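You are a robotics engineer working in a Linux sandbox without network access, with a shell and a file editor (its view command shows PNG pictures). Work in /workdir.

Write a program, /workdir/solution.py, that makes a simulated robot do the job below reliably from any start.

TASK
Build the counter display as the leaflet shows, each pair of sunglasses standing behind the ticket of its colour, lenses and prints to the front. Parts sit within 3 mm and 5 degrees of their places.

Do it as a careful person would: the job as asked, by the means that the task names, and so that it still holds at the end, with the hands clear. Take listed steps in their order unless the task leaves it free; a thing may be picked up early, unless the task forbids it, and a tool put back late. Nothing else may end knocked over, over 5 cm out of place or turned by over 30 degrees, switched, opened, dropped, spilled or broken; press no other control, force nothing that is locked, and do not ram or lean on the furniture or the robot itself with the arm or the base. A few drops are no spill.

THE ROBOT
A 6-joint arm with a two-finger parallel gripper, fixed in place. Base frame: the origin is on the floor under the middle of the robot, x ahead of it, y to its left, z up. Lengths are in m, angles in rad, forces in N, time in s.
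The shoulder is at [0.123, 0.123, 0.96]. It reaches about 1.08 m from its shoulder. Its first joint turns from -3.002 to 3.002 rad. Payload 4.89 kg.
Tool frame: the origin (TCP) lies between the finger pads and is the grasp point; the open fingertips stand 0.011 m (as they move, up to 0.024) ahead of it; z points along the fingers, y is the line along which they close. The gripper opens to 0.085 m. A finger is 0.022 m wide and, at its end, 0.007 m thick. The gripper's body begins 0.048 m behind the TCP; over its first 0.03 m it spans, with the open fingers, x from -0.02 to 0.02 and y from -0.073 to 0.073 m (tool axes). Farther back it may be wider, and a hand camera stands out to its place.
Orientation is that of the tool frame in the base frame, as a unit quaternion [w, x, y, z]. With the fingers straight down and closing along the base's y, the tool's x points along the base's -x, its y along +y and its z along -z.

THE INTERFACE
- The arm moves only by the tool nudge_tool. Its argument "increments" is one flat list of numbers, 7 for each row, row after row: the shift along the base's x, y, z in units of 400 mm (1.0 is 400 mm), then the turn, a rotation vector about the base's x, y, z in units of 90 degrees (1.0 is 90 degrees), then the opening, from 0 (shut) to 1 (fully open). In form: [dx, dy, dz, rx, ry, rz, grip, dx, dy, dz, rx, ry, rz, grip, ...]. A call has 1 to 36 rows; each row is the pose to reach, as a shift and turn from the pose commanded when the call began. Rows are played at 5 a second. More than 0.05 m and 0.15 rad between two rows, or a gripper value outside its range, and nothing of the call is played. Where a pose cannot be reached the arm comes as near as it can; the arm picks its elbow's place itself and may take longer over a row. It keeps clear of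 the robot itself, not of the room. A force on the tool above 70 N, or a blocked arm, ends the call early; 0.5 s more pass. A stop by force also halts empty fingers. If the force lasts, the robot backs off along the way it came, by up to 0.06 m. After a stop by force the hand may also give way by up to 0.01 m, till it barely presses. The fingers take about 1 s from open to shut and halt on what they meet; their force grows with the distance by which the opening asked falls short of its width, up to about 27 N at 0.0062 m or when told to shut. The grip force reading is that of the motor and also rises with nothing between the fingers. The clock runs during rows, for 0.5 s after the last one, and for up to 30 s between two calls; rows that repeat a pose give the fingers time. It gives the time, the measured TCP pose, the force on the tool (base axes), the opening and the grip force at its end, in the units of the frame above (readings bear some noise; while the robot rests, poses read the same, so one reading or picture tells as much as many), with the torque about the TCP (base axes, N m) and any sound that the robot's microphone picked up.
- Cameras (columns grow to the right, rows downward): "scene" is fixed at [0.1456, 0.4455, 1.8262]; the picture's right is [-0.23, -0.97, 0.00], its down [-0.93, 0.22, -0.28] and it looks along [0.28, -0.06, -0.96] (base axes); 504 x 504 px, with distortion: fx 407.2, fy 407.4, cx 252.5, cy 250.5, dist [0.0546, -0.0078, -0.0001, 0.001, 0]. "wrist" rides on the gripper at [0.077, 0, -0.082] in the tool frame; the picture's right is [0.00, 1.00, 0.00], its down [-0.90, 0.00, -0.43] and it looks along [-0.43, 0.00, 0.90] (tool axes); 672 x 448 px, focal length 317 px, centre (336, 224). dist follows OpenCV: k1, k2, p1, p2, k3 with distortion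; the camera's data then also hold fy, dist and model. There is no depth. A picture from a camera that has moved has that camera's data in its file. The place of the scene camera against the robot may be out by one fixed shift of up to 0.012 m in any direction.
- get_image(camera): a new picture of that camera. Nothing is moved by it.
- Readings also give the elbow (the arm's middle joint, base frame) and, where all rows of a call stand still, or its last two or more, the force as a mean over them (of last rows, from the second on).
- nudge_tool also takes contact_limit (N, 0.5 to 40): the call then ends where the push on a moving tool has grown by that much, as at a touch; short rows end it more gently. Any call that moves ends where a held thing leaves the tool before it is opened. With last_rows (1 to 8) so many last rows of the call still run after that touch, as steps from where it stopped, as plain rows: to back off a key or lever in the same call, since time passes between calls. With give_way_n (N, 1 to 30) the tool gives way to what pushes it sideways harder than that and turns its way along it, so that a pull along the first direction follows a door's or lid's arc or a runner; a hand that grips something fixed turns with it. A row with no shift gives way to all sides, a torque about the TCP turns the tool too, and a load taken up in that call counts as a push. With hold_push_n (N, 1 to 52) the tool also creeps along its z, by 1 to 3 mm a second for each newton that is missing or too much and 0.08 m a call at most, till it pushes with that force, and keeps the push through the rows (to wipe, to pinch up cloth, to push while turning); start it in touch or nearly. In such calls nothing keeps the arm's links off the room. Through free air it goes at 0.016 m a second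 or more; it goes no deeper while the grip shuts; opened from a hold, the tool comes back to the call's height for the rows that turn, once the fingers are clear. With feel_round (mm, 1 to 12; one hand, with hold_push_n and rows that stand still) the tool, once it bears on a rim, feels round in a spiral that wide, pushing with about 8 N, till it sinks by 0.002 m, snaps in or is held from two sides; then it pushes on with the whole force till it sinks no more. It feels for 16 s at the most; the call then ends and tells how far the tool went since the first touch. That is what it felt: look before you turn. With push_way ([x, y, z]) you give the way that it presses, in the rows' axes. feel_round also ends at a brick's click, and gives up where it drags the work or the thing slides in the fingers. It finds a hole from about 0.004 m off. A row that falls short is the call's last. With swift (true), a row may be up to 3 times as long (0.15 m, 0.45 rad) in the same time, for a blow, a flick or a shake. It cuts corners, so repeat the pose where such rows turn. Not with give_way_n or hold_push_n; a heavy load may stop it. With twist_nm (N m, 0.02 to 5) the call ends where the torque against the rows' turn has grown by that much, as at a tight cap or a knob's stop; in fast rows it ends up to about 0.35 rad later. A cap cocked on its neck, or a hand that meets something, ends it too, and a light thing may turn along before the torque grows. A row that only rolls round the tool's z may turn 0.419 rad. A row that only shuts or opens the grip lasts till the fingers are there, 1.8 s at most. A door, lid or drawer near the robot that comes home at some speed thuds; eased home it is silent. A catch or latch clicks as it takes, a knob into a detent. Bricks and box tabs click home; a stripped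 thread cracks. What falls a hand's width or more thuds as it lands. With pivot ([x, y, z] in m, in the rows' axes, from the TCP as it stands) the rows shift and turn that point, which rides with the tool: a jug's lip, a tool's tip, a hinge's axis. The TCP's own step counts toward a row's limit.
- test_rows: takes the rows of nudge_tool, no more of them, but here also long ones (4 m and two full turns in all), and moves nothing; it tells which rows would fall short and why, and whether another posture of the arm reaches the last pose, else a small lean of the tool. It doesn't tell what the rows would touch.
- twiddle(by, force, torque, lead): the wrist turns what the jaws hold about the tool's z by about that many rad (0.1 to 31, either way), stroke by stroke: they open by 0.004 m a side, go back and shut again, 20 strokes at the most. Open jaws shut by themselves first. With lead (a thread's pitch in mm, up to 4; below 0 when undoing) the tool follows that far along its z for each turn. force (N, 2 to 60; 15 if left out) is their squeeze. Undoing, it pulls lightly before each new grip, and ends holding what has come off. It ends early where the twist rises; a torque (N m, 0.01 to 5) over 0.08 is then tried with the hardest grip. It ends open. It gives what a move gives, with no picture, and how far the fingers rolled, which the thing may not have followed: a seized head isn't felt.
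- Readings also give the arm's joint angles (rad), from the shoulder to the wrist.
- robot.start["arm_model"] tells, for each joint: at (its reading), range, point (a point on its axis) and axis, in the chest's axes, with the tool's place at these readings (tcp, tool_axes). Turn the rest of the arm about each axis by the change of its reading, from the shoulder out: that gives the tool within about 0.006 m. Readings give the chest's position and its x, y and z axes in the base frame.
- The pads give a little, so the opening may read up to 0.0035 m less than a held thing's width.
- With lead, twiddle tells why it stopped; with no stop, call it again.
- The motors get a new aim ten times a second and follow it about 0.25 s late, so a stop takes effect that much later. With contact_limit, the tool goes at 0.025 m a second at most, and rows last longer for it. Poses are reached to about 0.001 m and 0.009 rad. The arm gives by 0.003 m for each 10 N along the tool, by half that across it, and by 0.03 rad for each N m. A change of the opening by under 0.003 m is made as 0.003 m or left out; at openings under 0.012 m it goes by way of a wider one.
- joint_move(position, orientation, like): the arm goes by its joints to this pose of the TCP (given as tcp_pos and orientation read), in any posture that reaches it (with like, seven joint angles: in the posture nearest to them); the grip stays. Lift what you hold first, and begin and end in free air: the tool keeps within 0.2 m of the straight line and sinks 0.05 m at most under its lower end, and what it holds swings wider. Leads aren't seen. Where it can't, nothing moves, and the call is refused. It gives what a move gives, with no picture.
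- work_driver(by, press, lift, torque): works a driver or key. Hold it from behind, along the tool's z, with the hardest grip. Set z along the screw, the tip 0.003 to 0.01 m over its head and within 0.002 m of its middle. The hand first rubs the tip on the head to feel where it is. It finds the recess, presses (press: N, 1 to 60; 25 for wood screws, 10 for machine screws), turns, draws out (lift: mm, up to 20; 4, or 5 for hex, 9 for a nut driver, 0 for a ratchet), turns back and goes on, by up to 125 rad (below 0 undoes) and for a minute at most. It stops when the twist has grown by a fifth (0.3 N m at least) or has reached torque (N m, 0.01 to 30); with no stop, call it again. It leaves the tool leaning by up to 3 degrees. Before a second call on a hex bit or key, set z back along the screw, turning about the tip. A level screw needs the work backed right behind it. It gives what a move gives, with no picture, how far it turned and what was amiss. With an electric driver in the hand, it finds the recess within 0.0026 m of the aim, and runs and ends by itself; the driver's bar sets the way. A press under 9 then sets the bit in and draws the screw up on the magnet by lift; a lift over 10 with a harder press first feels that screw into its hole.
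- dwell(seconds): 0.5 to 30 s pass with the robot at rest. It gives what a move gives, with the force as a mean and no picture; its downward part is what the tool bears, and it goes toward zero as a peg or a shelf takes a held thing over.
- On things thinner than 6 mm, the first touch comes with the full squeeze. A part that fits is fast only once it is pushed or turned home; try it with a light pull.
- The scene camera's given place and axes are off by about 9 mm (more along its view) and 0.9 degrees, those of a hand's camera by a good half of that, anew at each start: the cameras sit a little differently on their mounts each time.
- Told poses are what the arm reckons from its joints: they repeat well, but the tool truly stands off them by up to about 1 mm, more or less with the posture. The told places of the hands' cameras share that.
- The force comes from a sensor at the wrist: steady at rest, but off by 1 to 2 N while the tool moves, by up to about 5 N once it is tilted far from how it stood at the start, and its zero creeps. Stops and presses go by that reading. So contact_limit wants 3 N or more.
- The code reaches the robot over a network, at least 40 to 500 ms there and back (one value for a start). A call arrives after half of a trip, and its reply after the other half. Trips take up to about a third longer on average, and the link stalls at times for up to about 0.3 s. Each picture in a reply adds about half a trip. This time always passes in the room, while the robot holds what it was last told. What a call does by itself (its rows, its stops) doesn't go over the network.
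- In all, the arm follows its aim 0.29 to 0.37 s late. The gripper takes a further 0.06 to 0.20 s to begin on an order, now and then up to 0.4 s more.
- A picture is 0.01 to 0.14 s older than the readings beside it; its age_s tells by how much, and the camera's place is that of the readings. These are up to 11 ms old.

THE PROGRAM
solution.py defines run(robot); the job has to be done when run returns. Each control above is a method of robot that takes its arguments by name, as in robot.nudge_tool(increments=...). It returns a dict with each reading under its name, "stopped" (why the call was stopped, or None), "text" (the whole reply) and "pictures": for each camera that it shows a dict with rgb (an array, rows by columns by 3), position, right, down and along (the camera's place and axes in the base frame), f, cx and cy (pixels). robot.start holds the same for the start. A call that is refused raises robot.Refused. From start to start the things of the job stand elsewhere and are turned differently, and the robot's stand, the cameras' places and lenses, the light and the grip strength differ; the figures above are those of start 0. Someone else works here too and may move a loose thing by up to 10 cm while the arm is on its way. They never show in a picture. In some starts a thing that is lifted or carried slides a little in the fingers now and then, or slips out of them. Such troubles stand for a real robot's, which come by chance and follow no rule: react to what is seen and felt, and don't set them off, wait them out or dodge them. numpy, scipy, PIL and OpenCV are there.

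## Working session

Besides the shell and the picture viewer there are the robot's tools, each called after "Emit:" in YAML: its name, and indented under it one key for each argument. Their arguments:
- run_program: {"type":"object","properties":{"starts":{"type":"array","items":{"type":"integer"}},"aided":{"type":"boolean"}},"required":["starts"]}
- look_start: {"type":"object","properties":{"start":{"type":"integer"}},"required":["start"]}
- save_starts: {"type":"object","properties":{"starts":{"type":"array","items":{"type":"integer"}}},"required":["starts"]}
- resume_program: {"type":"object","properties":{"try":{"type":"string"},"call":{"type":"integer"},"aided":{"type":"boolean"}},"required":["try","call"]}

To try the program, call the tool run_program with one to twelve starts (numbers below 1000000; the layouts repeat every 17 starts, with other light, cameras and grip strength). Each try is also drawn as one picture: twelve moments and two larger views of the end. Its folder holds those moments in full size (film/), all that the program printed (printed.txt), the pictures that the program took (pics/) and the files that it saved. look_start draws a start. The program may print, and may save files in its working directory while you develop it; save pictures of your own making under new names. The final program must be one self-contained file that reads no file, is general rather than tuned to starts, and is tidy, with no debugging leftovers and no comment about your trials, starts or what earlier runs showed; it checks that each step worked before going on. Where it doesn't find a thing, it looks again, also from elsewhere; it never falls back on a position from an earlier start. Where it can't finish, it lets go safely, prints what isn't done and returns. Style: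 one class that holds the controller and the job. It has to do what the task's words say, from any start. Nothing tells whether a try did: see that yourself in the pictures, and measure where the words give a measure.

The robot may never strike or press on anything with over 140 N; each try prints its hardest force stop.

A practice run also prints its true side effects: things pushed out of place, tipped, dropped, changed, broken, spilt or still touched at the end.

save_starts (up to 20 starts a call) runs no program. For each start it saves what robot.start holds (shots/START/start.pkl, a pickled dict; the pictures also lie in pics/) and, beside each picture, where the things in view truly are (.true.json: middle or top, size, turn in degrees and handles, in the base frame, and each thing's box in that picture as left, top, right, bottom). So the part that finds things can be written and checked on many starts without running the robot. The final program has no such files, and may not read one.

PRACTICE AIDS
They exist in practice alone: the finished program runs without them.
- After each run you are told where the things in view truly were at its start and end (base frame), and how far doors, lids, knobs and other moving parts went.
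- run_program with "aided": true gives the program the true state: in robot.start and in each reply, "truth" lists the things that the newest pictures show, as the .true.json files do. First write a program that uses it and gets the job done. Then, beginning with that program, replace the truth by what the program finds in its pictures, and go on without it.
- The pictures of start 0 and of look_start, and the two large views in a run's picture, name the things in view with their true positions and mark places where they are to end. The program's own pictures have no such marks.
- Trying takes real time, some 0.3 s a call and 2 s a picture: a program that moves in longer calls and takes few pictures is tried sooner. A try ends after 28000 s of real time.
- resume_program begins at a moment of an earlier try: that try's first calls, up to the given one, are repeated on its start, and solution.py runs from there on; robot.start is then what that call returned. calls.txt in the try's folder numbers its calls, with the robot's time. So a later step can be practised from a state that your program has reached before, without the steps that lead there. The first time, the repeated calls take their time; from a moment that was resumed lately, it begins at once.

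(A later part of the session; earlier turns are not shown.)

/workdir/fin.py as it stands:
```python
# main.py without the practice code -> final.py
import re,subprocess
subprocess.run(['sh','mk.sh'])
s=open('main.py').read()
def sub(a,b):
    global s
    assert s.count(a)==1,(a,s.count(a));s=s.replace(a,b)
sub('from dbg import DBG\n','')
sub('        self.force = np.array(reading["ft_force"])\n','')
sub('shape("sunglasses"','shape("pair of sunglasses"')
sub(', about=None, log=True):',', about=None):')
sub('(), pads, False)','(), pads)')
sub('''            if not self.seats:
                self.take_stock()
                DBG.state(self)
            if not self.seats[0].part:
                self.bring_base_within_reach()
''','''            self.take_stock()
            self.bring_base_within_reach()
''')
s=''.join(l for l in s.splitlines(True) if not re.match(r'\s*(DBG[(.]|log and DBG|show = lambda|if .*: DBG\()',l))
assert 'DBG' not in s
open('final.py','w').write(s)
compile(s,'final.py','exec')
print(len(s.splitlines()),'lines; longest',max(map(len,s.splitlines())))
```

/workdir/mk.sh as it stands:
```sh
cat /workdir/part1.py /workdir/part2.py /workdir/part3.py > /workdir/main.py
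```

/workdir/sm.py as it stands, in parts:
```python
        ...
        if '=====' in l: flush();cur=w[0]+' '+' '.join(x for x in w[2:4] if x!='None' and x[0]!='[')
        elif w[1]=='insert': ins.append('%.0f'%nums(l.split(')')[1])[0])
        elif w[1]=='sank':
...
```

```bash
cd /workdir && python3 fin.py && python3 lint.py; wc final.py; sed -n 1,330p final.py
```

```text
1973 lines; longest 132
never called run
never called __init__
fields never read {'eps', 'maxiter'} set()
  1973  14684 111740 final.py
"""Builds the sunglasses counter display that the leaflet shows.

All lengths are in mm and all poses are 4 x 4 matrices in the robot's base frame.
A part's own frame has x to the right, y to the back and z up from its underside.

The hand camera is calibrated on the display's base. Each part is found by its colour and then
fitted by its edges. A grasp is chosen that is free and within reach both where the part lies and
where it goes. Over its seat, part and seat are measured in one picture; the part is then lowered
by feel, let go and looked at again.
"""
import contextlib
import itertools
from types import SimpleNamespace

import cv2
import numpy as np
from scipy.optimize import least_squares, linear_sum_assignment, minimize
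from scipy.spatial.transform import Rotation

DEG = np.pi / 180


class Record(SimpleNamespace):
    """Named fields, compared by identity."""
    __eq__, __ne__, __hash__ = object.__eq__, object.__ne__, object.__hash__


class Setback(Exception):
    """A step did not work."""


# ---------------------------------------------------------------- poses

def pose(x=0.0, y=0.0, z=0.0, yaw=0.0):
    c, s = np.cos(yaw), np.sin(yaw)
    return np.array([[c, -s, 0, x], [s, c, 0, y], [0, 0, 1, z], [0, 0, 0, 1.0]])


def twist(v):
    """The pose of a shift v[:3] and a rotation vector v[3:]; also for rows of them."""
    v = np.asarray(v, float)
    T = np.zeros(v.shape[:-1] + (4, 4))
    T[..., :3, :3] = Rotation.from_rotvec(v[..., 3:6]).as_matrix()
    T[..., :3, 3] = v[..., :3]
    T[..., 3, 3] = 1
    return T


def turn(axis, angle):
    return twist(np.r_[0, 0, 0, np.eye(3)["xyz".index(axis)] * angle])


def inv(T):
    return np.linalg.inv(T)


def apply(T, P):
    return np.asarray(P, float) @ T[:3, :3].T + T[:3, 3]


def yaw_of(T):
    return np.arctan2(T[1, 0], T[0, 0])


def rotvec(T):
    return Rotation.from_matrix(T[..., :3, :3]).as_rotvec()


def shifted(T, d):
    U = T.copy()
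    U[:3, 3] += d
    return U


def raised(T, dz):
    return shifted(T, (0, 0, dz))


def apart(A, B):
    return np.linalg.norm(A[..., :3, 3] - B[..., :3, 3], axis=-1)


def angle(A, B):
    return np.linalg.norm(rotvec(A @ inv(B)), axis=-1)


def angle_about(axis, a, b):
    return np.arctan2((np.cross(a, b) * axis).sum(-1), (a * b).sum(-1))


DOWN = np.diag([-1.0, 1, -1, 1])
MOUNT = pose(77, 0, -81.7, 90 * DEG) @ turn("x", -25.5 * DEG)
ON_SIDE, ON_FACE = turn("y", 90 * DEG), turn("x", 90 * DEG)
TABLE_GUESS = 740.0


# ---------------------------------------------------------------- shapes

def block(w, d, z0, z1, x=0.0, y=0.0):
    return [[x - w / 2, y - d / 2, z0], [x + w / 2, y + d / 2, z1]]


def rim(w, d, z, x=0.0, y=0.0):
    c = [(x + a * w / 2, y + b * d / 2, z) for a, b in ((-1, -1), (1, -1), (1, 1), (-1, 1))]
    return [(c[i], c[(i + 1) % 4]) for i in range(4)]


def corners(w, d, z0, z1):
    return [((a * w / 2, b * d / 2, z0), (a * w / 2, b * d / 2, z1)) for a in (-1, 1) for b in (-1, 1)]


def cuboid(w, d, h):
    return rim(w, d, 0) + rim(w, d, h) + corners(w, d, 0, h)


def shape(name, lines, boxes, step, **more):
    """Points, directions and radii along a thing's edges and round bars, the boxes that it fills, and how it is handled.

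    A line that is listed more than once counts that much more in a fit.
    screens: the boxes that hide its own edges.
    tone, bar, level: its material, and its outline (length, width, free margin) from above at that height.
    turns: in how many ways it fits its seat. sided: its outline tells front from back.
    lettering: half width, bottom and top of the print on its front.
    play: how it may shift and lean in a rack, as the spans and steps of a search and the spreads of a fit.
    grips: (yaw of the jaws, x, y, z of the pads' middle, how far the fingertips pass that point, cost).
    falls: the turns by which it may lie after a fall.
    """
    points, directions = [], []
    for line in lines:
        a, b = (np.r_[end, 0.0][:4] for end in line)
        length = np.linalg.norm((b - a)[:3])
        n = max(1, round(length / step))
        inset = 0 if a[3] else min(1.2 / length, 0.2)
        points.append(a + (b - a) * (inset + (1 - 2 * inset) * (np.arange(n)[:, None] + 0.5) / n))
        directions.append(np.tile((b - a)[:3] / length, (n, 1)))
    points, boxes = np.vstack(points), np.array(boxes, float)
    usual = dict(tone=None, turns=1, sided=False, lettering=None, screens=boxes, falls=())
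    return Record(**dict(usual, **more), name=name, boxes=boxes, size=boxes[:, 1].max(0) - boxes[:, 0].min(0),
                  P=points[:, :3], R=points[:, 3], D=np.vstack(directions))


def outline(form, eye):
    """Points and directions along a shape's edges; those of its round bars depend on the eye's place."""
    if not form.R.any():
        return form.P, form.D
    rays = form.P - eye
    across = np.cross(form.D, rays)
    across *= (form.R / np.linalg.norm(across, axis=1))[:, None]
    P = np.vstack([rays + across, rays - across])
    passing = (rays ** 2).sum(1) - (P @ rays.T) ** 2 / (P ** 2).sum(1)[:, None]
    free = (passing > np.maximum(form.R - 0.4, 0) ** 2 - 1e-3).all(1)
    return P[free] + eye, np.vstack([form.D, form.D])[free]


def peg_play(height):
    return (1, 1, 0, 9 / height, 9 / height, 0), (1, 1, 1, 1.3 / height, 1.3 / height, 1), (0.6, 0.6, 0.4, 0.01, 0.01, 0.02)


def post(name, height):
    top = rim(16, 16, height) + rim(10, 10, height + 8.6) + rim(7.2, 7.2, height + 10)
    lines = cuboid(16, 16, height) + top + corners(10, 10, height, height + 8.6)
    return shape(name, lines, [block(16, 16, 0, height), block(10, 10, height, height + 8.6)], 1.5,
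                 tone="metal", bar=(15, 15, 8), level=height + 4, turns=4, play=peg_play(height), falls=[ON_SIDE],
                 grips=[(yaw, 0, 0, height - down, 9, cost) for yaw in (0, 90) for down, cost in ((11, 0), (6, 0.6))])


def upright():
    half = [(-9, -6), (9, -6), (9, -3.3), (3.5, -3.3), (3.5, 3.3), (9, 3.3)]
    top = [(s * x, s * y, 166) for s in (1, -1) for x, y in half]
    lines = list(zip(top, top[1:] + top[:1])) * 2 + rim(20, 14, 164.9) + rim(20, 14, 0) * 2 + corners(20, 14, 0, 164.9)
    boxes = [block(20, 3.4, 0, 166, 0, s * 5.3) for s in (-1, 1)] + [block(8, 14, 0, 166)]
    return shape("upright", lines, boxes, 2.0, screens=np.array([block(20, 14, 0, 164.9), block(18, 12, 0, 166)]),
                 tone="metal", bar=(20, 14, 8), level=166, turns=2, play=peg_play(166),
                 falls=[ON_SIDE, ON_SIDE @ turn("z", 90 * DEG)], grips=[(yaw, 0, 0, 146, 12, yaw / 90) for yaw in (0, 90)])


def sunglasses():
    lens = [(7.8, 34, 3.2), (13.2, 42, 3.1), (23.5, 44.4, 3.1), (46.3, 44.6, 3.1), (57, 42, 3), (60.4, 32.6, 3.1), (59.4, 20, 2.9),
            (55.6, 8.5, 2.3), (47, 3, 2.1), (35, 2, 2), (24.5, 3, 2.1), (15.6, 10, 2.4), (11, 20, 2.4), (7.8, 34, 3.2)]
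    brow = [(12, 37.2, 3.3), (22, 40.5, 3.3), (35, 41.2, 3.3), (48, 40.3, 3.3), (57, 37.3, 3.3)]
    bridge = [(0, 33, 2.1), (8, 31.3, 2.1)]
    temples = [[(-64, 1.8, 33.5), (25, 10.1, 33.5), (43.6, 10.7, 26.5), (57.7, 11.2, 16), (69.7, 11.3, 5.5)],
               [(64, 1.8, 33.5), (-25, 3, 33.5), (-45, 2.6, 27.5), (-57.3, 2.4, 16), (-69.8, 2, 5.5)]]
    chains = [[(s * x, -10.2, z, r) for x, z, r in chain] for s in (-1, 1) for chain in (lens, brow, bridge)]
    chains += [[(*point, 1.8) for point in temple] for temple in temples]
    ends = [(w, d, h, s * x, y, z) for s in (-1, 1)
            for w, d, h, x, y, z in ((7.8, 11.7, 10, 66.2, -7, 29.9), (5, 4.5, 5, 66.5, 1.1, 33.5))]
    lines = [line for chain in chains for line in zip(chain, chain[1:])]
    lines += [np.add(line, end[3:]) for end in ends for line in cuboid(*end[:3])]
    screens = [block(w, d, z, z + h, x, y) for w, d, h, x, y, z in ends] + [block(38, 1, 9, 38, s * 35, -10.2) for s in (-1, 1)]
    return shape("pair of sunglasses", lines, [block(144, 26, 0, 40), block(126, 6, 0, 47, 0, -10)], 2.0, screens=np.array(screens),
                 sided=True, bar=(140, 20, 12), level=32,
                 falls=[ON_FACE, inv(ON_FACE) @ turn("z", -5 * DEG), turn("x", -150 * DEG)],
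                 grips=[(1.5 * (x <= 0), x, 0.04 * x - 1.25, 35, past, cost + 6 * (x == 0))
                        for x in (-24, 24, 0) for past, cost in ((9, 0), (6, 0.6))])


HOLES = [(x, y, w, d) for s in (-1, 1)
         for x, y, w, d in ((85 * s, -56, 16.6, 16.6), (85 * s, 16, 16.6, 16.6), (75 * s, 74, 20.6, 14.6))]
BASE = shape("base", rim(350, 190, 22) + [e for x, y, w, d in HOLES for e in rim(w, d, 20.8, x, y) * 2],
             [block(350, 190, 0, 20.6)], 3.0, sided=True, tone="wood", bar=(350, 190, 25), level=22)
SLOT = rim(38.6, 5.6, 22, 0, -19.5)
CRADLE = shape("cradle", cuboid(162, 51, 22) + rim(162, 51, 12) + rim(156, 33, 20.6, 0, 6) + SLOT * 3
               + (SLOT * 2 + rim(162, 51, 22))[1::2] * 2 + rim(12, 12, 0, 0, 6) * 4,
               [block(162, 51, 0, 20.6)], 2.0, sided=True, tone="white", bar=(162, 51, 8), level=21,
               falls=[ON_FACE @ ON_FACE, ON_FACE, inv(ON_FACE), ON_SIDE, inv(ON_SIDE)],
               grips=[(0, x, 0, z, 8, abs(x) / 8 + (z - 12) / 7) for x in (0, -12, 12, -25, 25, -40, 40) for z in (12, 16)])
HEADER = shape("header", cuboid(196, 26, 36) + (rim(22, 16, 0, -75) + rim(22, 16, 0, 75)) * 3, [block(196, 26, 0, 36)], 2.0,
               tone="wood", bar=(196, 28, 12), level=30, falls=[ON_FACE, ON_FACE @ ON_FACE, ON_SIDE], lettering=(75, 8, 28),
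               grips=[(0, 0, 0, z, past, cost) for z, past, cost in ((20, 11, 0), (26, 11, 0.6), (30, 6, 4))])
MIRROR = shape("mirror", cuboid(140, 3, 138) + rim(140, 3, 138)[1::2] * 5 + rim(140, 3, 0)[1::2] * 3,
               [block(140, 3, 0, 138)], 2.0, turns=2, falls=[ON_FACE],
               play=((3, 0, 0, 0.07, 0, 0.012), (1, 1, 1, 0.007, 1, 0.012), (1, 0.5, 0.5, 0.02, 0.001, 0.01)),
               grips=[(0, 0, 0, z, 11, (118 - z) / 50) for z in (118, 98, 87, 80)])
TICKET = shape("ticket", cuboid(36, 3, 24) + (rim(36, 3, 24)[1::2] + rim(36, 3, 0)[1::2]) * 2,
               [block(36, 3, 0, 24)], 1.0, bar=(36, 6, 8), level=20, falls=[ON_FACE, ON_SIDE], lettering=(13, 2, 23),
               play=((2, 0, 0, 0.33, 0, 0.03), (1, 1, 1, 0.03, 1, 0.03), (0.6, 0.15, 0.2, 0.03, 0.005, 0.015)),
               grips=[(0, 0, 0, 19, 7, 0), (0, 0, 0, 19, 4, 0.6)])
TALL_POST, SHORT_POST, UPRIGHT, GLASSES = post("tall post", 86), post("short post", 36), upright(), sunglasses()
POST_RACK = shape("post rack", cuboid(300, 50, 20), [block(300, 50, 0, 20)], 3.0, tone="slate", bar=(300, 50, 15), level=18)
TICKET_RACK = shape("ticket rack", cuboid(240, 32, 12), [block(240, 32, 0, 12)], 3.0, tone="slate", bar=(240, 32, 12), level=11)
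STAND = shape("mirror stand", cuboid(160, 56, 24) + rim(144, 7, 24), [block(160, 56, 0, 24)], 3.0,
              screens=np.array([block(160, 56, 0, 24), block(140, 3, 0, 144)]), tone="slate", bar=(160, 54, 12), level=20)
RACKS = {POST_RACK: [(pose(x, 0, 6, np.pi / 2), (UPRIGHT, TALL_POST)) for x in range(-125, 126, 50)],
         TICKET_RACK: [(pose(x, 0, 5), (TICKET,)) for x in (-90, -30, 30, 90)], STAND: [(pose(z=6), (MIRROR,))]}
REST = pose(0, -20, 22)
SHEET = pose(z=45) @ turn("x", 60 * DEG)
PLAN = shape("plan", apply(SHEET, rim(126, 68.4, 0)), [block(126, 1, -2, -1)], 2.0, tone="wood", bar=(126, 70, 12), level=45)
EDGE = shape("table's edge", [((-200, 0, 0), (200, 0, 0))], [block(2000, 900, -50, -6, 0, 450)], 3.0)
PLAN_SCALE = 126 / 350
LEAFLET = np.array([block(440, 316, -60, 0, -98, 102)])

# The ranges of tints(), less those of the table, that each material takes.
TONES = {"white": ((-0.16, 0.07), (0.08, 0.36), (-0.22, 9)), "metal": ((-0.2, 0.03), (0.09, 0.36), (-0.5, 9)),
         "slate": ((-0.3, -0.06), (0.13, 0.42), (-1.1, -0.08)), "wood": ((0.13, 0.8), (-0.45, 0.15), (-1.7, 0.1)),
         "pink": ((0.18, 9), (0.17, 9), (-9, 9)), "yellow": ((0.04, 0.42), (-9, -0.33), (-9, 9)),
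         "blue": ((-9, -0.07), (0.42, 9), (-9, 9)), "green": ((-9, -0.18), (-0.9, 0.1), (-9, 9))}
COLOURS = ("pink", "yellow", "blue", "green")

# Where a part is tried, beside its measured seat; the seat is measured anew before each round.
AIMS = [[(0, 0)], [(0, 0), (1.2, 0), (-1.2, 0), (0, 1.2), (0, -1.2)], [(0, 0), (2.4, 0), (-2.4, 0), (0, 2.4), (0, -2.4)],
        [(1.5, 1.5), (-1.5, -1.5), (1.5, -1.5), (-1.5, 1.5), (3.6, 0), (-3.6, 0)]]


def fingertip(gap):
    """How far the fingertips stand ahead of the tool's origin."""
    return np.sqrt(57.5 ** 2 - (gap / 2 - 5.5) ** 2) - 33


def hand_boxes(gap):
    """The boxes that the hand fills: six for the fingers, eight for their links, then palm and camera."""
    h, t = gap / 2, fingertip(gap)
    swing = 0.58 - np.arcsin((h - 5.5) / 57.5)
    joint, knuckle = np.array([h + 25.5, t - 51]), np.array([30.6, -83.5]) + 31.7 * np.array([np.cos(swing), np.sin(swing)])
    parts = [(h, h + 7.5, 11, t - 38, t), (h + 3, h + 14, 8, t - 38, t - 12), (h + 1, h + 24, 14, t - 50, t - 33)]
    for s in (0, 1 / 3, 2 / 3, 1):
        y, z = joint + s * (knuckle - joint)
        parts.append((min(h + 1, h + 1 + s * (5 - h)), y + 6.5, 20, z - 9, z + 7))
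    return np.array([block(2 * w, b - a, z0, z1, 0, s * (a + b) / 2) for a, b, w, z0, z1 in parts for s in (-1, 1)]
                    + [block(40, 40, -76, -48), block(80, 80, -200, -76), block(60, 64, -125, -70, 70)])


def hidden(eye, P, boxes, margin):
    """Which of the points lie behind a box, seen from the eye."""
    d = P - eye
    d = np.where(abs(d) < 1e-9, 1e-9, d)[:, None]
    a, b = (boxes[:, 0] - margin - eye) / d, (boxes[:, 1] + margin - eye) / d
    near, far = np.minimum(a, b).max(2), np.maximum(a, b).min(2)
    return ((near < far) & (near < 1) & (far > 0)).any(1)


def solids(T, boxes):
    """The middle poses and half sizes of boxes given in the frames T."""
    frames = np.tile(np.eye(4), (len(boxes), 1, 1))
    frames[:, :3, 3] = boxes.mean(1)
    return T[..., None, :, :] @ frames, (boxes[:, 1] - boxes[:, 0]) / 2


def obstacles(things, fixtures=()):
    """The boxes of things and fixtures, all in one list."""
    return [np.concatenate(part) for part in zip(*(solids(t.T, t.form.boxes) for t in things), *fixtures)]


def gaps(A, a, B, b):
    """The least distance, or a little less, from each of the boxes (A, a) to any of the boxes (B, b)."""
    A, a = A[..., None, :3, :].astype(np.float32), a[..., None, :].astype(np.float32)
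    B, b = B[:, :3].astype(np.float32), b.astype(np.float32)
    R = abs(A[..., :3].swapaxes(-1, -2) @ B[..., :3])
    d = (B[..., 3] - A[..., 3])[..., None]
    own = abs((d * A[..., :3]).sum(-2)) - a - (R * b[:, None]).sum(-1)
    other = abs((d * B[..., :3]).sum(-2)) - b - (R * a[..., None]).sum(-2)
    return np.maximum(own, other).max(-1).min(-1)


def thing_at(form, T, colour=None, on=None, **more):
    """A thing of the job.

    on, slot, sunk: the rack or base that carries it, its pose on that, and how deep it sits.
    home: the same for the rack that it came from. origin: where it was last picked up.
    astray: it has to be searched for. failed: the grasps that did not work on it.
    """
    usual = dict(slot=None, sunk=0.0, home=None, origin=T, astray=False, failed=[])
    return Record(**dict(usual, **more), form=form, T=T, colour=colour, on=on)


def extent(form, T):
    """The lowest and the highest corner of the upright box round a shape at T."""
    P, R = apply(T, form.P), form.R[:, None]
    return np.array([(P - R).min(0), (P + R).max(0)])


def middle(form, T):
    """The level frame at the middle of a shape, with its x along the longest side that shows from above."""
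    along = T[:2, np.argmax(form.size * np.linalg.norm(T[:2, :3], axis=0) * (1.1, 1, 0.9))]
    return pose(*apply(T, (0, 0, form.size[2] / 2)), np.arctan2(along[1], along[0]))


def resting(form, R):
    """The pose in which a shape, turned by R, rests on the origin."""
    low, high = extent(form, R)
    return shifted(R, -np.r_[(low + high)[:2] / 2, low[2]])


def stands(T):
    return T[2, 2] > np.cos(25 * DEG)


def retreat(T, distance):
    """The tool's pose so far back from T: straight up, or along the fingers where one of them lies beneath the other."""
    return T @ pose(z=-distance) if abs(T[2, 1]) > 0.3 else raised(T, distance)
```

```bash
cd /workdir && grep -n " insert" runs/047_start100/dbg.txt | head -5; sed -n 330,700p final.py
```

```text
52:#50 insert [0 0] 0.11 [0.40 0.20 0.40] [-0.19 0.16 0.11]
70:#72 insert [0 0] 0.06 [-0.20 -0.20 0.50] [-0.24 -0.15 0.06]
88:#98 insert [0.00 0.00] -0.41 [-1.10 -0.40 1.50] [0.56 0.00 -0.42]
110:#122 insert [0 0] -0.51 [0.20 -0.10 -0.10] [-0.22 0.46 -0.51]
128:#144 insert [0 0] 0.49 [-0.40 0.20 0.90] [0.19 -0.23 0.49]
    return T @ pose(z=-distance) if abs(T[2, 1]) > 0.3 else raised(T, distance)


def overlap(form, T, other):
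    return gaps(*solids(T, form.boxes), *solids(other.T, other.form.boxes)).min() < -5


# ---------------------------------------------------------------- pictures

def sample(image, uv):
    flat = uv.reshape(-1, 2).astype(np.float32)
    n = len(flat)
    flat = np.vstack([flat, np.zeros((1024 - n % 1024, 2), np.float32)]).reshape(-1, 1024, 2)
    out = cv2.remap(image, flat, None, cv2.INTER_LINEAR, borderMode=cv2.BORDER_REPLICATE)
    return out.reshape(-1, *image.shape[2:])[:n].reshape(*uv.shape[:-1], *image.shape[2:])


def pixels(view, C):
    """Pixel places of points given in the camera's frame."""
    xy = C[..., :2] / np.maximum(C[..., 2:], 1e-3)
    if view.dist is not None:
        r2 = np.minimum((xy ** 2).sum(-1, keepdims=True), 2.0)
        xy = xy * (1 + view.dist[0] * r2 + view.dist[1] * r2 ** 2)
    return xy * view.f + view.centre


def in_picture(view, uv, border=4):
    h, w = view.rgb.shape[:2]
    return (uv[..., 0] > border) & (uv[..., 0] < w - 1 - border) & (uv[..., 1] > border) & (uv[..., 1] < h - 1 - border)


def tints(rgb):
    """Log ratios of red and of blue to green, and log brightness."""
    log = np.log(rgb + 6)
    return np.stack([log[..., 0] - log[..., 1], log[..., 2] - log[..., 1], log[..., 1]], -1)


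def ramp(x, lo, hi):
    return np.clip((x - lo) / (hi - lo), 0, 1)


def edge_offsets(view, uv, normal, reach):
    """How far along its normal the nearest strong edge lies from each point, and its strength."""
    s = np.arange(-reach - 1, reach + 1.01, 0.5)
    line = uv[:, None] + s[:, None] * normal[:, None]
    along = (normal[:, ::-1] * (1, -1))[:, None]
    profile = sum(sample(view.smooth, line + k * along) for k in (-1.2, 0, 1.2)) / 3
    g = np.linalg.norm(profile[:, 2:] - profile[:, :-2], axis=2) / (profile[:, 1:-1].mean((1, 2))[:, None] + 30)
    s, a, b, c = s[2:-2], g[:, :-2], g[:, 1:-1], g[:, 2:]
    peaks = (b >= a) & (b > c)
    k = np.argmax(peaks * np.sqrt(b) * np.exp(-0.5 * (s / (0.7 * reach)) ** 2), axis=1)
    a, b, c, peak = (m[np.arange(len(k)), k] for m in (a, b, c, peaks))
    return s[k] + 0.25 * (a - c) / np.minimum(a - 2 * b + c, -1e-9) * peak, b * peak


def slopes(view, blur):
    """The picture's structure tensor at that blur, relative to its brightness."""
    if blur not in view.slopes:
        image = cv2.GaussianBlur(view.rgb, (0, 0), blur)
        gain = (max(blur, 1.0) / (image.mean(2, keepdims=True) + 30)).astype(np.float32)
        gx, gy = (cv2.Sobel(image, -1, dx, 1 - dx, ksize=1) * gain / 2 for dx in (1, 0))
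        view.slopes[blur] = np.stack([(gx * gx).sum(2), (gx * gy).sum(2), (gy * gy).sum(2)], -1)
    return view.slopes[blur]


def find_bars(evidence, cell, length, width, ring, count):
    """The places (column, row, yaw, score) where a bar of that size best fits a map."""
    half = int(np.hypot(length / 2 + ring, width / 2 + ring) / cell) + 2
    X, Y = np.meshgrid(*[np.arange(-half, half + 1) * cell] * 2)
    best, best_yaw = np.full(evidence.shape, -9, np.float32), np.zeros(evidence.shape)
    step = min(15 * DEG, 0.6 * width / length, 4 * cell / length)
    for yaw in np.arange(0, np.pi / (2 if length == width else 1), step):
        out = np.maximum(abs(X * np.cos(yaw) + Y * np.sin(yaw)) - length / 2,
                         abs(Y * np.cos(yaw) - X * np.sin(yaw)) - width / 2)
        inside = np.clip(0.5 - out / cell, 0, 1)
        around = np.clip(0.5 - (out - ring) / cell, 0, 1) - inside
        kernel = (inside / inside.sum() - around / around.sum()).astype(np.float32)
        score = cv2.filter2D(evidence, -1, kernel, borderType=cv2.BORDER_CONSTANT)
        best_yaw[score > best] = yaw
        best = np.maximum(best, score)
    found = []
    rows, columns = np.indices(best.shape)
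    for _ in range(count):
        row, column = np.unravel_index(np.argmax(best), best.shape)
        yaw = best_yaw[row, column]
        found.append((column, row, yaw, best[row, column]))
        dx, dy = (columns - column) * cell, (rows - row) * cell
        best[(abs(dx * np.cos(yaw) + dy * np.sin(yaw)) < 0.6 * length + 8)
             & (abs(dy * np.cos(yaw) - dx * np.sin(yaw)) < 0.6 * width + 8)] = -9
    return found


class DisplayBuilder:
    """The arm's controller, its eyes and the job."""

    def __init__(self, robot):
        self.robot = robot
        self.eye = MOUNT.copy()
        self.table = TABLE_GUESS
        self.things, self.fixtures, self.seats = [], [], []
        self.base = self.held = self.grip = None
        self.opening = 85.0
        self.take_reading(robot.start)
        self.measure_arm(robot.start)

    # ------------------------------------------------------------ the arm

    def take_reading(self, reading):
        self.reading = reading
        self.tool = np.eye(4)
        self.tool[:3, :3] = Rotation.from_quat(np.roll(reading["orientation"], -1)).as_matrix()
        self.tool[:3, 3] = np.array(reading["tcp_pos"]) * 1000
        self.gap = reading["finger_gap"] * 1000

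    def measure_arm(self, start):
        model = start["arm_model"]
        p = np.array(model["point"] + [model["tcp"]]) * 1000
        side = np.array(model["axis"][1])
        flat = p - np.outer(p @ side, side)
        self.arm = Record(root=p[0] + np.array(start["chest position"]) * 1000, offset=(p[6] - p[0]) @ side,
                          upper=np.linalg.norm(flat[3] - flat[1]), fore=np.linalg.norm(flat[4] - flat[3]),
                          wrist=np.linalg.norm(np.cross(p[7] - p[5], model["axis"][6])),
                          hand=(p[7] - p[5]) @ model["axis"][6], roll=model["range"][6][1] - 0.12,
                          fold=np.add(model["range"][4], (0.1, -0.1)) - np.pi / 2, rest=list(model["at"]))

    def bearing(self, T):
        return np.arctan2(T[..., 1, 3] - self.arm.root[1], T[..., 0, 3] - self.arm.root[0])

    def posture(self, T):
        """Where the joints stand for tool poses T, the reach to spare, and the wrist's state.

        fold, roll: the angles of its first and last joints. bent: the sine of the middle one's, which must not vanish.
        """
        arm, z = self.arm, T[..., :3, 2]
        hub = T[..., :3, 3] - arm.hand * z - arm.root
        q = np.arctan2(hub[..., 1], hub[..., 0]) - np.arcsin(np.minimum(arm.offset / np.hypot(hub[..., 0], hub[..., 1]), 1))
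        side = np.stack([-np.sin(q), np.cos(q), 0 * q], -1)
        link = np.cross(z, side)
        bent = np.linalg.norm(link, axis=-1)
        link /= bent[..., None]
        wrist = hub - arm.wrist * link - arm.offset * side
        span = np.linalg.norm(wrist, axis=-1, keepdims=True)
        ahead = np.minimum((span ** 2 + arm.upper ** 2 - arm.fore ** 2) / (2 * span), arm.upper)
        elbow = (wrist * ahead + np.cross(wrist, side) * np.sqrt(arm.upper ** 2 - ahead ** 2)) / span
        back, bend = -T[..., :3, 0], wrist + arm.offset * side
        joints = [hub, hub - 25 * z, bend, bend - 25 * link, wrist, wrist - 20 * side]
        joints += [wrist + s * (elbow - wrist) for s in (0.2, 0.4, 0.6)]
        return Record(joints=np.stack(joints, -2) + arm.root, spare=arm.upper + arm.fore - 5 - span[..., 0], bent=bent,
                      fold=(angle_about(side, link, wrist - elbow) + 2) % (2 * np.pi) - 2, roll=angle_about(z, link, back))

    def reaches(self, T, margin=0.0):
        posture = self.posture(T)
        return ((posture.spare > margin) & (posture.bent > 0.42) & (abs(posture.roll) < self.arm.roll)
                & (posture.fold == np.clip(posture.fold, *self.arm.fold)))

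    def within_reach(self, T):
        """The poses, each drawn in toward the robot as far as the arm needs."""
        T = np.array(T)
        for _ in range(6):
            inward = (self.arm.root - T[..., :3, 3]) * (1, 1, 0)
            inward /= np.linalg.norm(inward, axis=-1, keepdims=True)
            T[..., :3, 3] += inward * np.maximum(-self.posture(T).spare, 0)[..., None]
        return T

    def highest(self, T, extra):
        """The pose T, raised by as much of the extra height as the arm reaches."""
        poses = np.array([raised(T, more) for more in np.linspace(extra, 0, 10)])
        return poses[np.argmax(np.r_[self.reaches(poses[:-1], 2), True])]

    def between(self, A, B, step=15.0):
        """Poses from A to B, with the wrist rolling the way that its joint allows."""
        ends = np.array([A, B])
        roll, bearing = self.posture(ends).roll * (apart(A, B) > 100 or angle(A, B) > 0.1), self.bearing(ends)
        level = [pose(yaw=-b) @ T @ turn("z", -r) for T, b, r in zip(ends, bearing, roll)]
        lean = rotvec(level[1] @ inv(level[0]))
        swing = np.linalg.norm(lean) + abs(roll[1] - roll[0] - bearing[1] + bearing[0])
        n = int(max(apart(A, B), 150 * swing) / step) + 1
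        s = np.arange(1, n + 1)[:, None] / n
        spin = np.eye(6)[5]
        path = (twist(spin * (bearing[0] + s * (bearing[1] - bearing[0]))) @ twist(s * np.r_[0, 0, 0, lean]) @ level[0]
                @ twist(spin * (roll[0] + s * (roll[1] - roll[0]))))
        path[:, :3, 3] = A[:3, 3] + s * (B[:3, 3] - A[:3, 3])
        return path

    def paced(self, A, path, pace):
        """Rows from A along a path of close poses, so many mm each."""
        path = np.concatenate([[A], path])
        moves = np.c_[np.diff(path[:, :3, 3], axis=0), rotvec(path[1:] @ inv(path[:-1]))]
        cost = np.maximum(np.linalg.norm(moves[:, :3], axis=1), np.linalg.norm(moves[:, 3:], axis=1) / 0.003) / pace
        clock = np.r_[0, np.cumsum(cost + 1e-9)]
        rows = []
        for t in np.linspace(0, clock[-1], int(clock[-1]) + 2)[1:]:
            i = min(np.searchsorted(clock, t), len(moves)) - 1
            part = moves[i] * (t - clock[i]) / (clock[i + 1] - clock[i])
            rows.append(twist(np.r_[0, 0, 0, part[3:]]) @ path[i])
            rows[-1][:3, 3] = path[i, :3, 3] + part[:3]
        return rows

    def play(self, poses, **options):
        """Plays the poses as rows; tells whether all of them ran."""
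        origin = self.tool
        for first in range(0, len(poses), 36):
            chunk = np.array(poses[first:first + 36])
            rows = np.c_[(chunk[:, :3, 3] - origin[:3, 3]) / 400, rotvec(chunk @ inv(origin)) / (np.pi / 2),
                         np.full(len(chunk), np.clip(self.opening / 85, 0, 1))]
            try:
                self.take_reading(self.robot.nudge_tool(increments=rows.ravel().tolist(), **options))
            except self.robot.Refused as refusal:
                raise Setback(f"a move was refused: {refusal}")
            if angle(self.tool, chunk[-1]) < 0.004:
                self.tool[:3, :3] = chunk[-1][:3, :3]
            if self.held and (self.gap < max(0.15 * self.held.width, 1) or "left the tool" in (self.reading["stopped"] or "")):
                part, self.held = self.held, None
                behind = part.origin[:3, 3] - (self.tool @ self.grip)[:3, 3]
                part.T, part.astray = shifted(self.tool @ self.grip, behind * 70 / max(np.linalg.norm(behind), 140)), True
                raise Setback(f"the {part.form.name} left the fingers")
            if self.reading["stopped"] or "out of reach" in self.reading["text"]:
                return False
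            origin = chunk[-1]
        return True

    def move(self, goal, pace=20.0, **options):
        """Goes straight to the goal."""
        rows = self.paced(self.tool, self.between(self.tool, goal), pace)
        return self.play(rows + rows[-1:] * 2, **options)

    def align(self, goal, **options):
        """Goes the last bit to the goal from one side, as the joints ignore the smallest steps; tells whether it met nothing."""
        beside = shifted(goal, pose(yaw=self.bearing(goal))[:3, :3] @ (-1, 3, 2))
        for _ in range(4):
            if not self.play(self.paced(self.tool, beside[None], 4.0) + [beside] + [goal] * 3, **options):
                return False
            if np.linalg.norm(self.tool[:2, 3] - goal[:2, 3]) < 0.35:
                break
        return True

    def set_opening(self, opening):
        self.opening = opening
        self.play([self.tool] * 3)

    def clearance(self, poses, gap, things, load=None):
        """How near the hand, the arm and a load come to the things and fixtures, at each of the poses."""
        B, b = obstacles(things, self.fixtures)
        own = np.tile(np.eye(4), (len(poses), 9, 1, 1))
        own[..., :3, 3] = self.posture(poses).joints
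        bodies = [(*solids(poses, hand_boxes(gap)), 0), (own, np.zeros((9, 3)), 48)]
        if load is not None:
            bodies += [(*solids(pose(z=sag) @ poses @ self.grip, load.form.boxes), 0) for sag in (0, -12)]
        least = np.full(len(poses), 60.0)
        for A, a, radius in bodies:
            lo, hi = A[..., :3, 3].reshape(-1, 3).min(0), A[..., :3, 3].reshape(-1, 3).max(0)
            span = (abs(B[:, :3, :3]) @ b[..., None])[..., 0] + np.linalg.norm(a, axis=1).max() + radius + 30
            near = ((B[:, :3, 3] + span > lo) & (B[:, :3, 3] - span < hi)).all(1)
            if near.any():
                least = np.minimum(least, gaps(A, a, B[near], b[near]).min(-1) - radius)
        return least

    def sidestep(self, gap, things):
        """Goes a little aside where something overhangs the hand or its load."""
        def room(step):
            aside = shifted(self.tool, step)
            way = [shifted(self.tool, s * step) for s in (0.25, 0.5, 0.75)] + [raised(aside, z) for z in range(0, 121, 15)]
            return min(self.clearance(self.within_reach(way), gap, things, self.held).min(), 3) - 0.02 * np.linalg.norm(step)

        if room(np.zeros(3)) < -4:
            step = max((pose(yaw=k * np.pi / 4)[:3, 0] * far for far in (0, 20, 40, 70) for k in range(8)), key=room)
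            if room(step) > room(np.zeros(3)) + 4:
                self.move(self.within_reach(shifted(self.tool, step)), 8.0, contact_limit=8)

    def travel(self, goal, opening=None):
        """Goes to the goal on the lowest way that is free, and arrives with that opening."""
        if opening is not None and self.clearance(self.tool[None], opening, self.things)[0] > 10:
            self.opening = opening
        gap = self.gap if self.held else max(self.gap, self.opening)
        things = [t for t in self.things if t is not self.held]
        if apart(self.tool, goal) > 80:
            self.sidestep(gap, things)
        start, goal, best = self.tool, self.within_reach(goal), None
        ends = np.array([start, goal])
        at_ends = self.clearance(ends, gap, things, self.held)
        for rise, pull in [(None, 0)] + sorted(itertools.product((0, 30, 70, 120, 180, 250), (0, 120, 240)), key=sum):
            stops = [start, goal]
            if rise is not None:
                tops = [raised(T, ends[:, 2, 3].max() + rise - T[2, 3]) for T in ends]
                drawn = [shifted(T, pose(yaw=self.bearing(T))[:3, 0] * -min(pull, max(self.radius(T) - 480, 0))) for T in tops]
                stops[1:1] = [tops[0], *drawn, tops[1]] if pull else tops
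            legs = [self.within_reach(self.between(A, B)) for A, B in zip(stops, stops[1:]) if apart(A, B) + angle(A, B) > 0.01]
            legs = legs or [goal[None]]
            path = np.concatenate(legs)
            away = [np.linalg.norm(path[:, :2, 3] - T[:2, 3], axis=1) + 100 * angle(path, T) for T in ends]
            needed = np.minimum(18, np.minimum(*(c - 1.5 + 0.25 * d for c, d in zip(at_ends, away))))
            margin = (self.clearance(path, gap, things, self.held) - needed).min()
            if best is None or margin > best[0] + 2 or margin >= 0:
                best = margin, legs
            if margin >= 0:
                break
        if best[0] < -12:
            raise Setback("no free way was found")
        rows = [start]
        for leg in best[1]:
            rows += self.paced(rows[-1], leg, 35.0 if self.held else 45.0) + [leg[-1]]
        if not self.play(rows[1:] + rows[-1:]) and apart(self.tool, goal) > 10:
            if "out of reach" in self.reading["text"]:
                self.untangle()
            raise Setback("the arm was stopped on its way")
        if opening not in (None, self.opening):
            self.set_opening(opening)

    def untangle(self):
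        """Rises into free air and goes by the joints to a posture like the first one."""
        self.move(raised(self.tool, max(self.table + 350 - self.tool[2, 3], 0)), 8.0, contact_limit=8)
        goal = self.within_reach(pose(*self.tool[:3, 3], self.bearing(self.tool)) @ DOWN)
        position, orientation = (goal[:3, 3] / 1000).tolist(), np.roll(Rotation.from_matrix(goal[:3, :3]).as_quat(), 1).tolist()
        if goal[2, 3] > self.table + 300:
            with contextlib.suppress(self.robot.Refused):
                self.take_reading(self.robot.joint_move(position=position, orientation=orientation, like=self.arm.rest))

    def radius(self, T):
        return np.linalg.norm(T[..., :2, 3] - self.arm.root[:2], axis=-1)

    def viewpoint(self, target, distance, heading, pitch=0.0, roll=0.0):
        """The tool pose from which the hand camera shows the target beside the fingers."""
        T = pose(*target, heading) @ turn("x", roll) @ turn("y", -pitch) @ DOWN
        return T @ inv(self.eye @ turn("x", 6 * DEG) @ pose(z=distance))

    def look(self, target, distance, heading=None, pitch=5 * DEG, roll=0.0):
        """Takes a picture of the target from about there, or from as near to there as is free and within reach."""
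        heading = self.bearing(pose(*target)) if heading is None else heading
        options = sorted(itertools.product((0, 40, 80, 130, 190), (0, 10, 20, 30)), key=lambda o: o[0] + 5 * o[1])
        poses = np.array([self.viewpoint(target, distance + more, heading, pitch + lean * DEG, roll) for more, lean in options])
        drawn = self.within_reach(poses)
        room = self.clearance(drawn, 85, [t for t in self.things if t is not self.held], self.held)
        cost = np.arange(len(poses)) + 0.3 * apart(poses, drawn) + 5 * np.maximum(25 - room, 0)
        self.travel(drawn[np.argmin(cost)], None if self.held else 85.0)
        return self.picture()

    # ------------------------------------------------------------ the eyes

    def picture(self, camera="wrist"):
        return self.make_view(self.robot.get_image(camera=camera)["pictures"][camera], camera == "wrist")

    def make_view(self, picture, on_hand):
        told = np.eye(4)
        told[:3, :3] = Rotation.from_matrix(np.array([picture[k] for k in ("right", "down", "along")]).T).as_matrix()
        told[:3, 3] = np.array(picture["position"]) * 1000
        rgb = picture["rgb"].astype(np.float32)
        view = Record(rgb=rgb, smooth=cv2.GaussianBlur(rgb, (0, 0), 0.6), f=picture["f"], dist=picture.get("dist"),
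                      centre=np.array([picture["cx"], picture["cy"]]) - 0.5, slopes={}, tones={}, told=told, tool=None,
                      hand=hand_boxes(self.gap + 2 * bool(self.held))[:14])
        if on_hand:
            self.tool[:3, :3] = (told @ inv(MOUNT))[:3, :3]
            view.tool = self.tool.copy()
            if self.held:
                self.held.T = self.tool @ self.grip
        return view

    def camera(self, view):
        return view.told if view.tool is None else view.tool @ self.eye

    def project(self, view, T, P):
        """The pixels of points in the frame T, and which of them the picture shows past the fingers."""
        C = apply(inv(self.camera(view)) @ T, P)
        uv = pixels(view, C)
        return uv, (C[..., 2] > 20) & in_picture(view, uv) & (sample(self.past_fingers(view), uv) > 0.9)

    def past_fingers(self, view):
        """A mask of the pixels that the fingers leave free."""
        if "free" not in view.tones:
            mask = view.tones["free"] = np.ones(view.rgb.shape[:2], np.float32)
            for lo, hi in view.hand[:10] + [[-1.5], [1.5]] if view.tool is not None else ():
                uv = pixels(view, apply(inv(self.eye), list(itertools.product(*zip(lo, hi)))))
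```

```bash
cd /workdir && sed -i "s/nums(l.split(')')\[1\])\[0\]/nums(re.split(r'[)\\\\]]',l)[1])[0]/" sm.py && grep -n "insert" sm.py && python3 sm.py 047 | cut -c1-300 | head -70
```

```text
36:        elif w[1]=='insert': ins.append('%.0f'%nums(re.split(r'[)\]]',l)[1])[0])
== 047_start100 
  #472 sunglasses pink ins 1 | #484 slid x1.5 z-1.2 r0 g0.76 | #498 placed sunglasses 1155 (0.74 0.44 [2.56 0.14 0.22] [-0.25 0.51 0.12]) (0.75 0.44 [2.61 0.19 0.53] [0.01 0.80 0.16]) | #498 SETBACK the sunglasses does not sit right
  truth n=15 bad=0 
== 047_start101 
  truth n=15 bad=0 
== 047_start102 
  #33 upright ins  | #42 SETBACK the upright left the fingers
  #57 upright ins -0 | #64 NOTE recover (0.87 0.72 722 post rack [0.46 0.40 5.81] [-0.00 0.00 1.00]) (0.88 0.64 721 post rack [0.47 0
  #259 cradle ins  | #263 SETBACK the cradle is no longer where it was
  #263 cradle ins 0 | #265 moved? cradle None 0.11 670 0.87 77.1
  truth n=15 bad=0 
== 047_start103 
   ins  | #35 draw [-23.3 -21.0 0.00] 10.00
  #314 cradle ins -1 | #316 draw [-56.5 -92.0 -0.04] 30.0
  truth n=15 bad=0 
== 047_start104 
   ins  | #35 draw [-29.4 -35.4 0.00] 10.00
  #69 upright ins 1 | #79 slid x0.2 z16.5 r0 g0.87
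  #383 ticket pink ins  | #394 SETBACK the ticket left the fingers
  #394 ticket pink ins 6 | #401 NOTE recover (0.87 0.60 372 ticket rack [1.02 -0.40 4.39] [-0.00 0.00 1.00]) (0.87 0.54 379 ticket rack [
  #426 ticket green ins  | #437 SETBACK the ticket left the fingers
  #437 ticket green ins 6 | #444 NOTE recover (0.77 0.56 372 ticket rack [1.47 -0.52 4.21] [0.00 0.00 1.00]) (0.91 0.50 386 ticket rack [0
  truth n=15 bad=0 
== 047_start105 
  #206 short post ins 14 -1 | 
  truth n=15 bad=0 
== 047_start106 
   ins  | #35 draw [-24.3 -22.6 0.00] 10.00
  #310 cradle ins  | #314 SETBACK the cradle is no longer where it was
  #314 cradle ins -0 | #316 moved? cradle None 0.00 670 0.57 72.7
  truth n=15 bad=0 
== 047_start107 
  truth n=15 bad=0 
== 047_start108 
  truth n=15 bad=0 
== 047_start99 
  #133 tall post ins  | #142 SETBACK the tall post left the fingers
  #142 tall post ins -0 | #149 NOTE recover (0.87 0.71 664 post rack [-0.23 -0.36 -15.1] [-0.00 0.00 1.00]) (0.88 0.64 664 post rack [-0 | #157 slid x-0.0 z11.4 r-0 g0.95
  #173 tall post ins -0 | #175 moved? sunglasses pink 0.37 634 0.40 19.9
  #295 cradle ins  | #304 SETBACK the cradle left the fingers
  #304 cradle ins 0 | #311 NOTE recover (0.78 0.71 2436 None [-0.15 -0.21 0.69] [-0.00 0.00 1.00]) (0.78 0.71 2436 None [-0.15 -0.21
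  #333 cradle ins  | #342 SETBACK the cradle left the fingers
  #342 cradle ins 0 | #349 NOTE recover (0.84 0.70 2434 None [-0.22 1.47 0.39] [0.00 -0.00 1.00]) (0.84 0.70 2434 None [-0.22 1.47 0
  #400 ticket yellow ins  | #411 SETBACK the ticket left the fingers
  #411 ticket yellow ins 6 | #418 NOTE recover (0.78 0.59 372 ticket rack [-0.27 -0.68 4.52] [-0.00 0.00 1.00]) (0.75 0.52 377 ticket rack 
  #553 sunglasses pink ins 2 | #560 NOTE recover (0.66 0.52 1931 None [17.7 10.3 0.60] [0.00 0.00 1.00]) (0.66 0.52 1931 None [17.7 10.3 0.58 | #570 slid x-3.7 z0.2 r3 g0.83
  truth n=15 bad=0 
```

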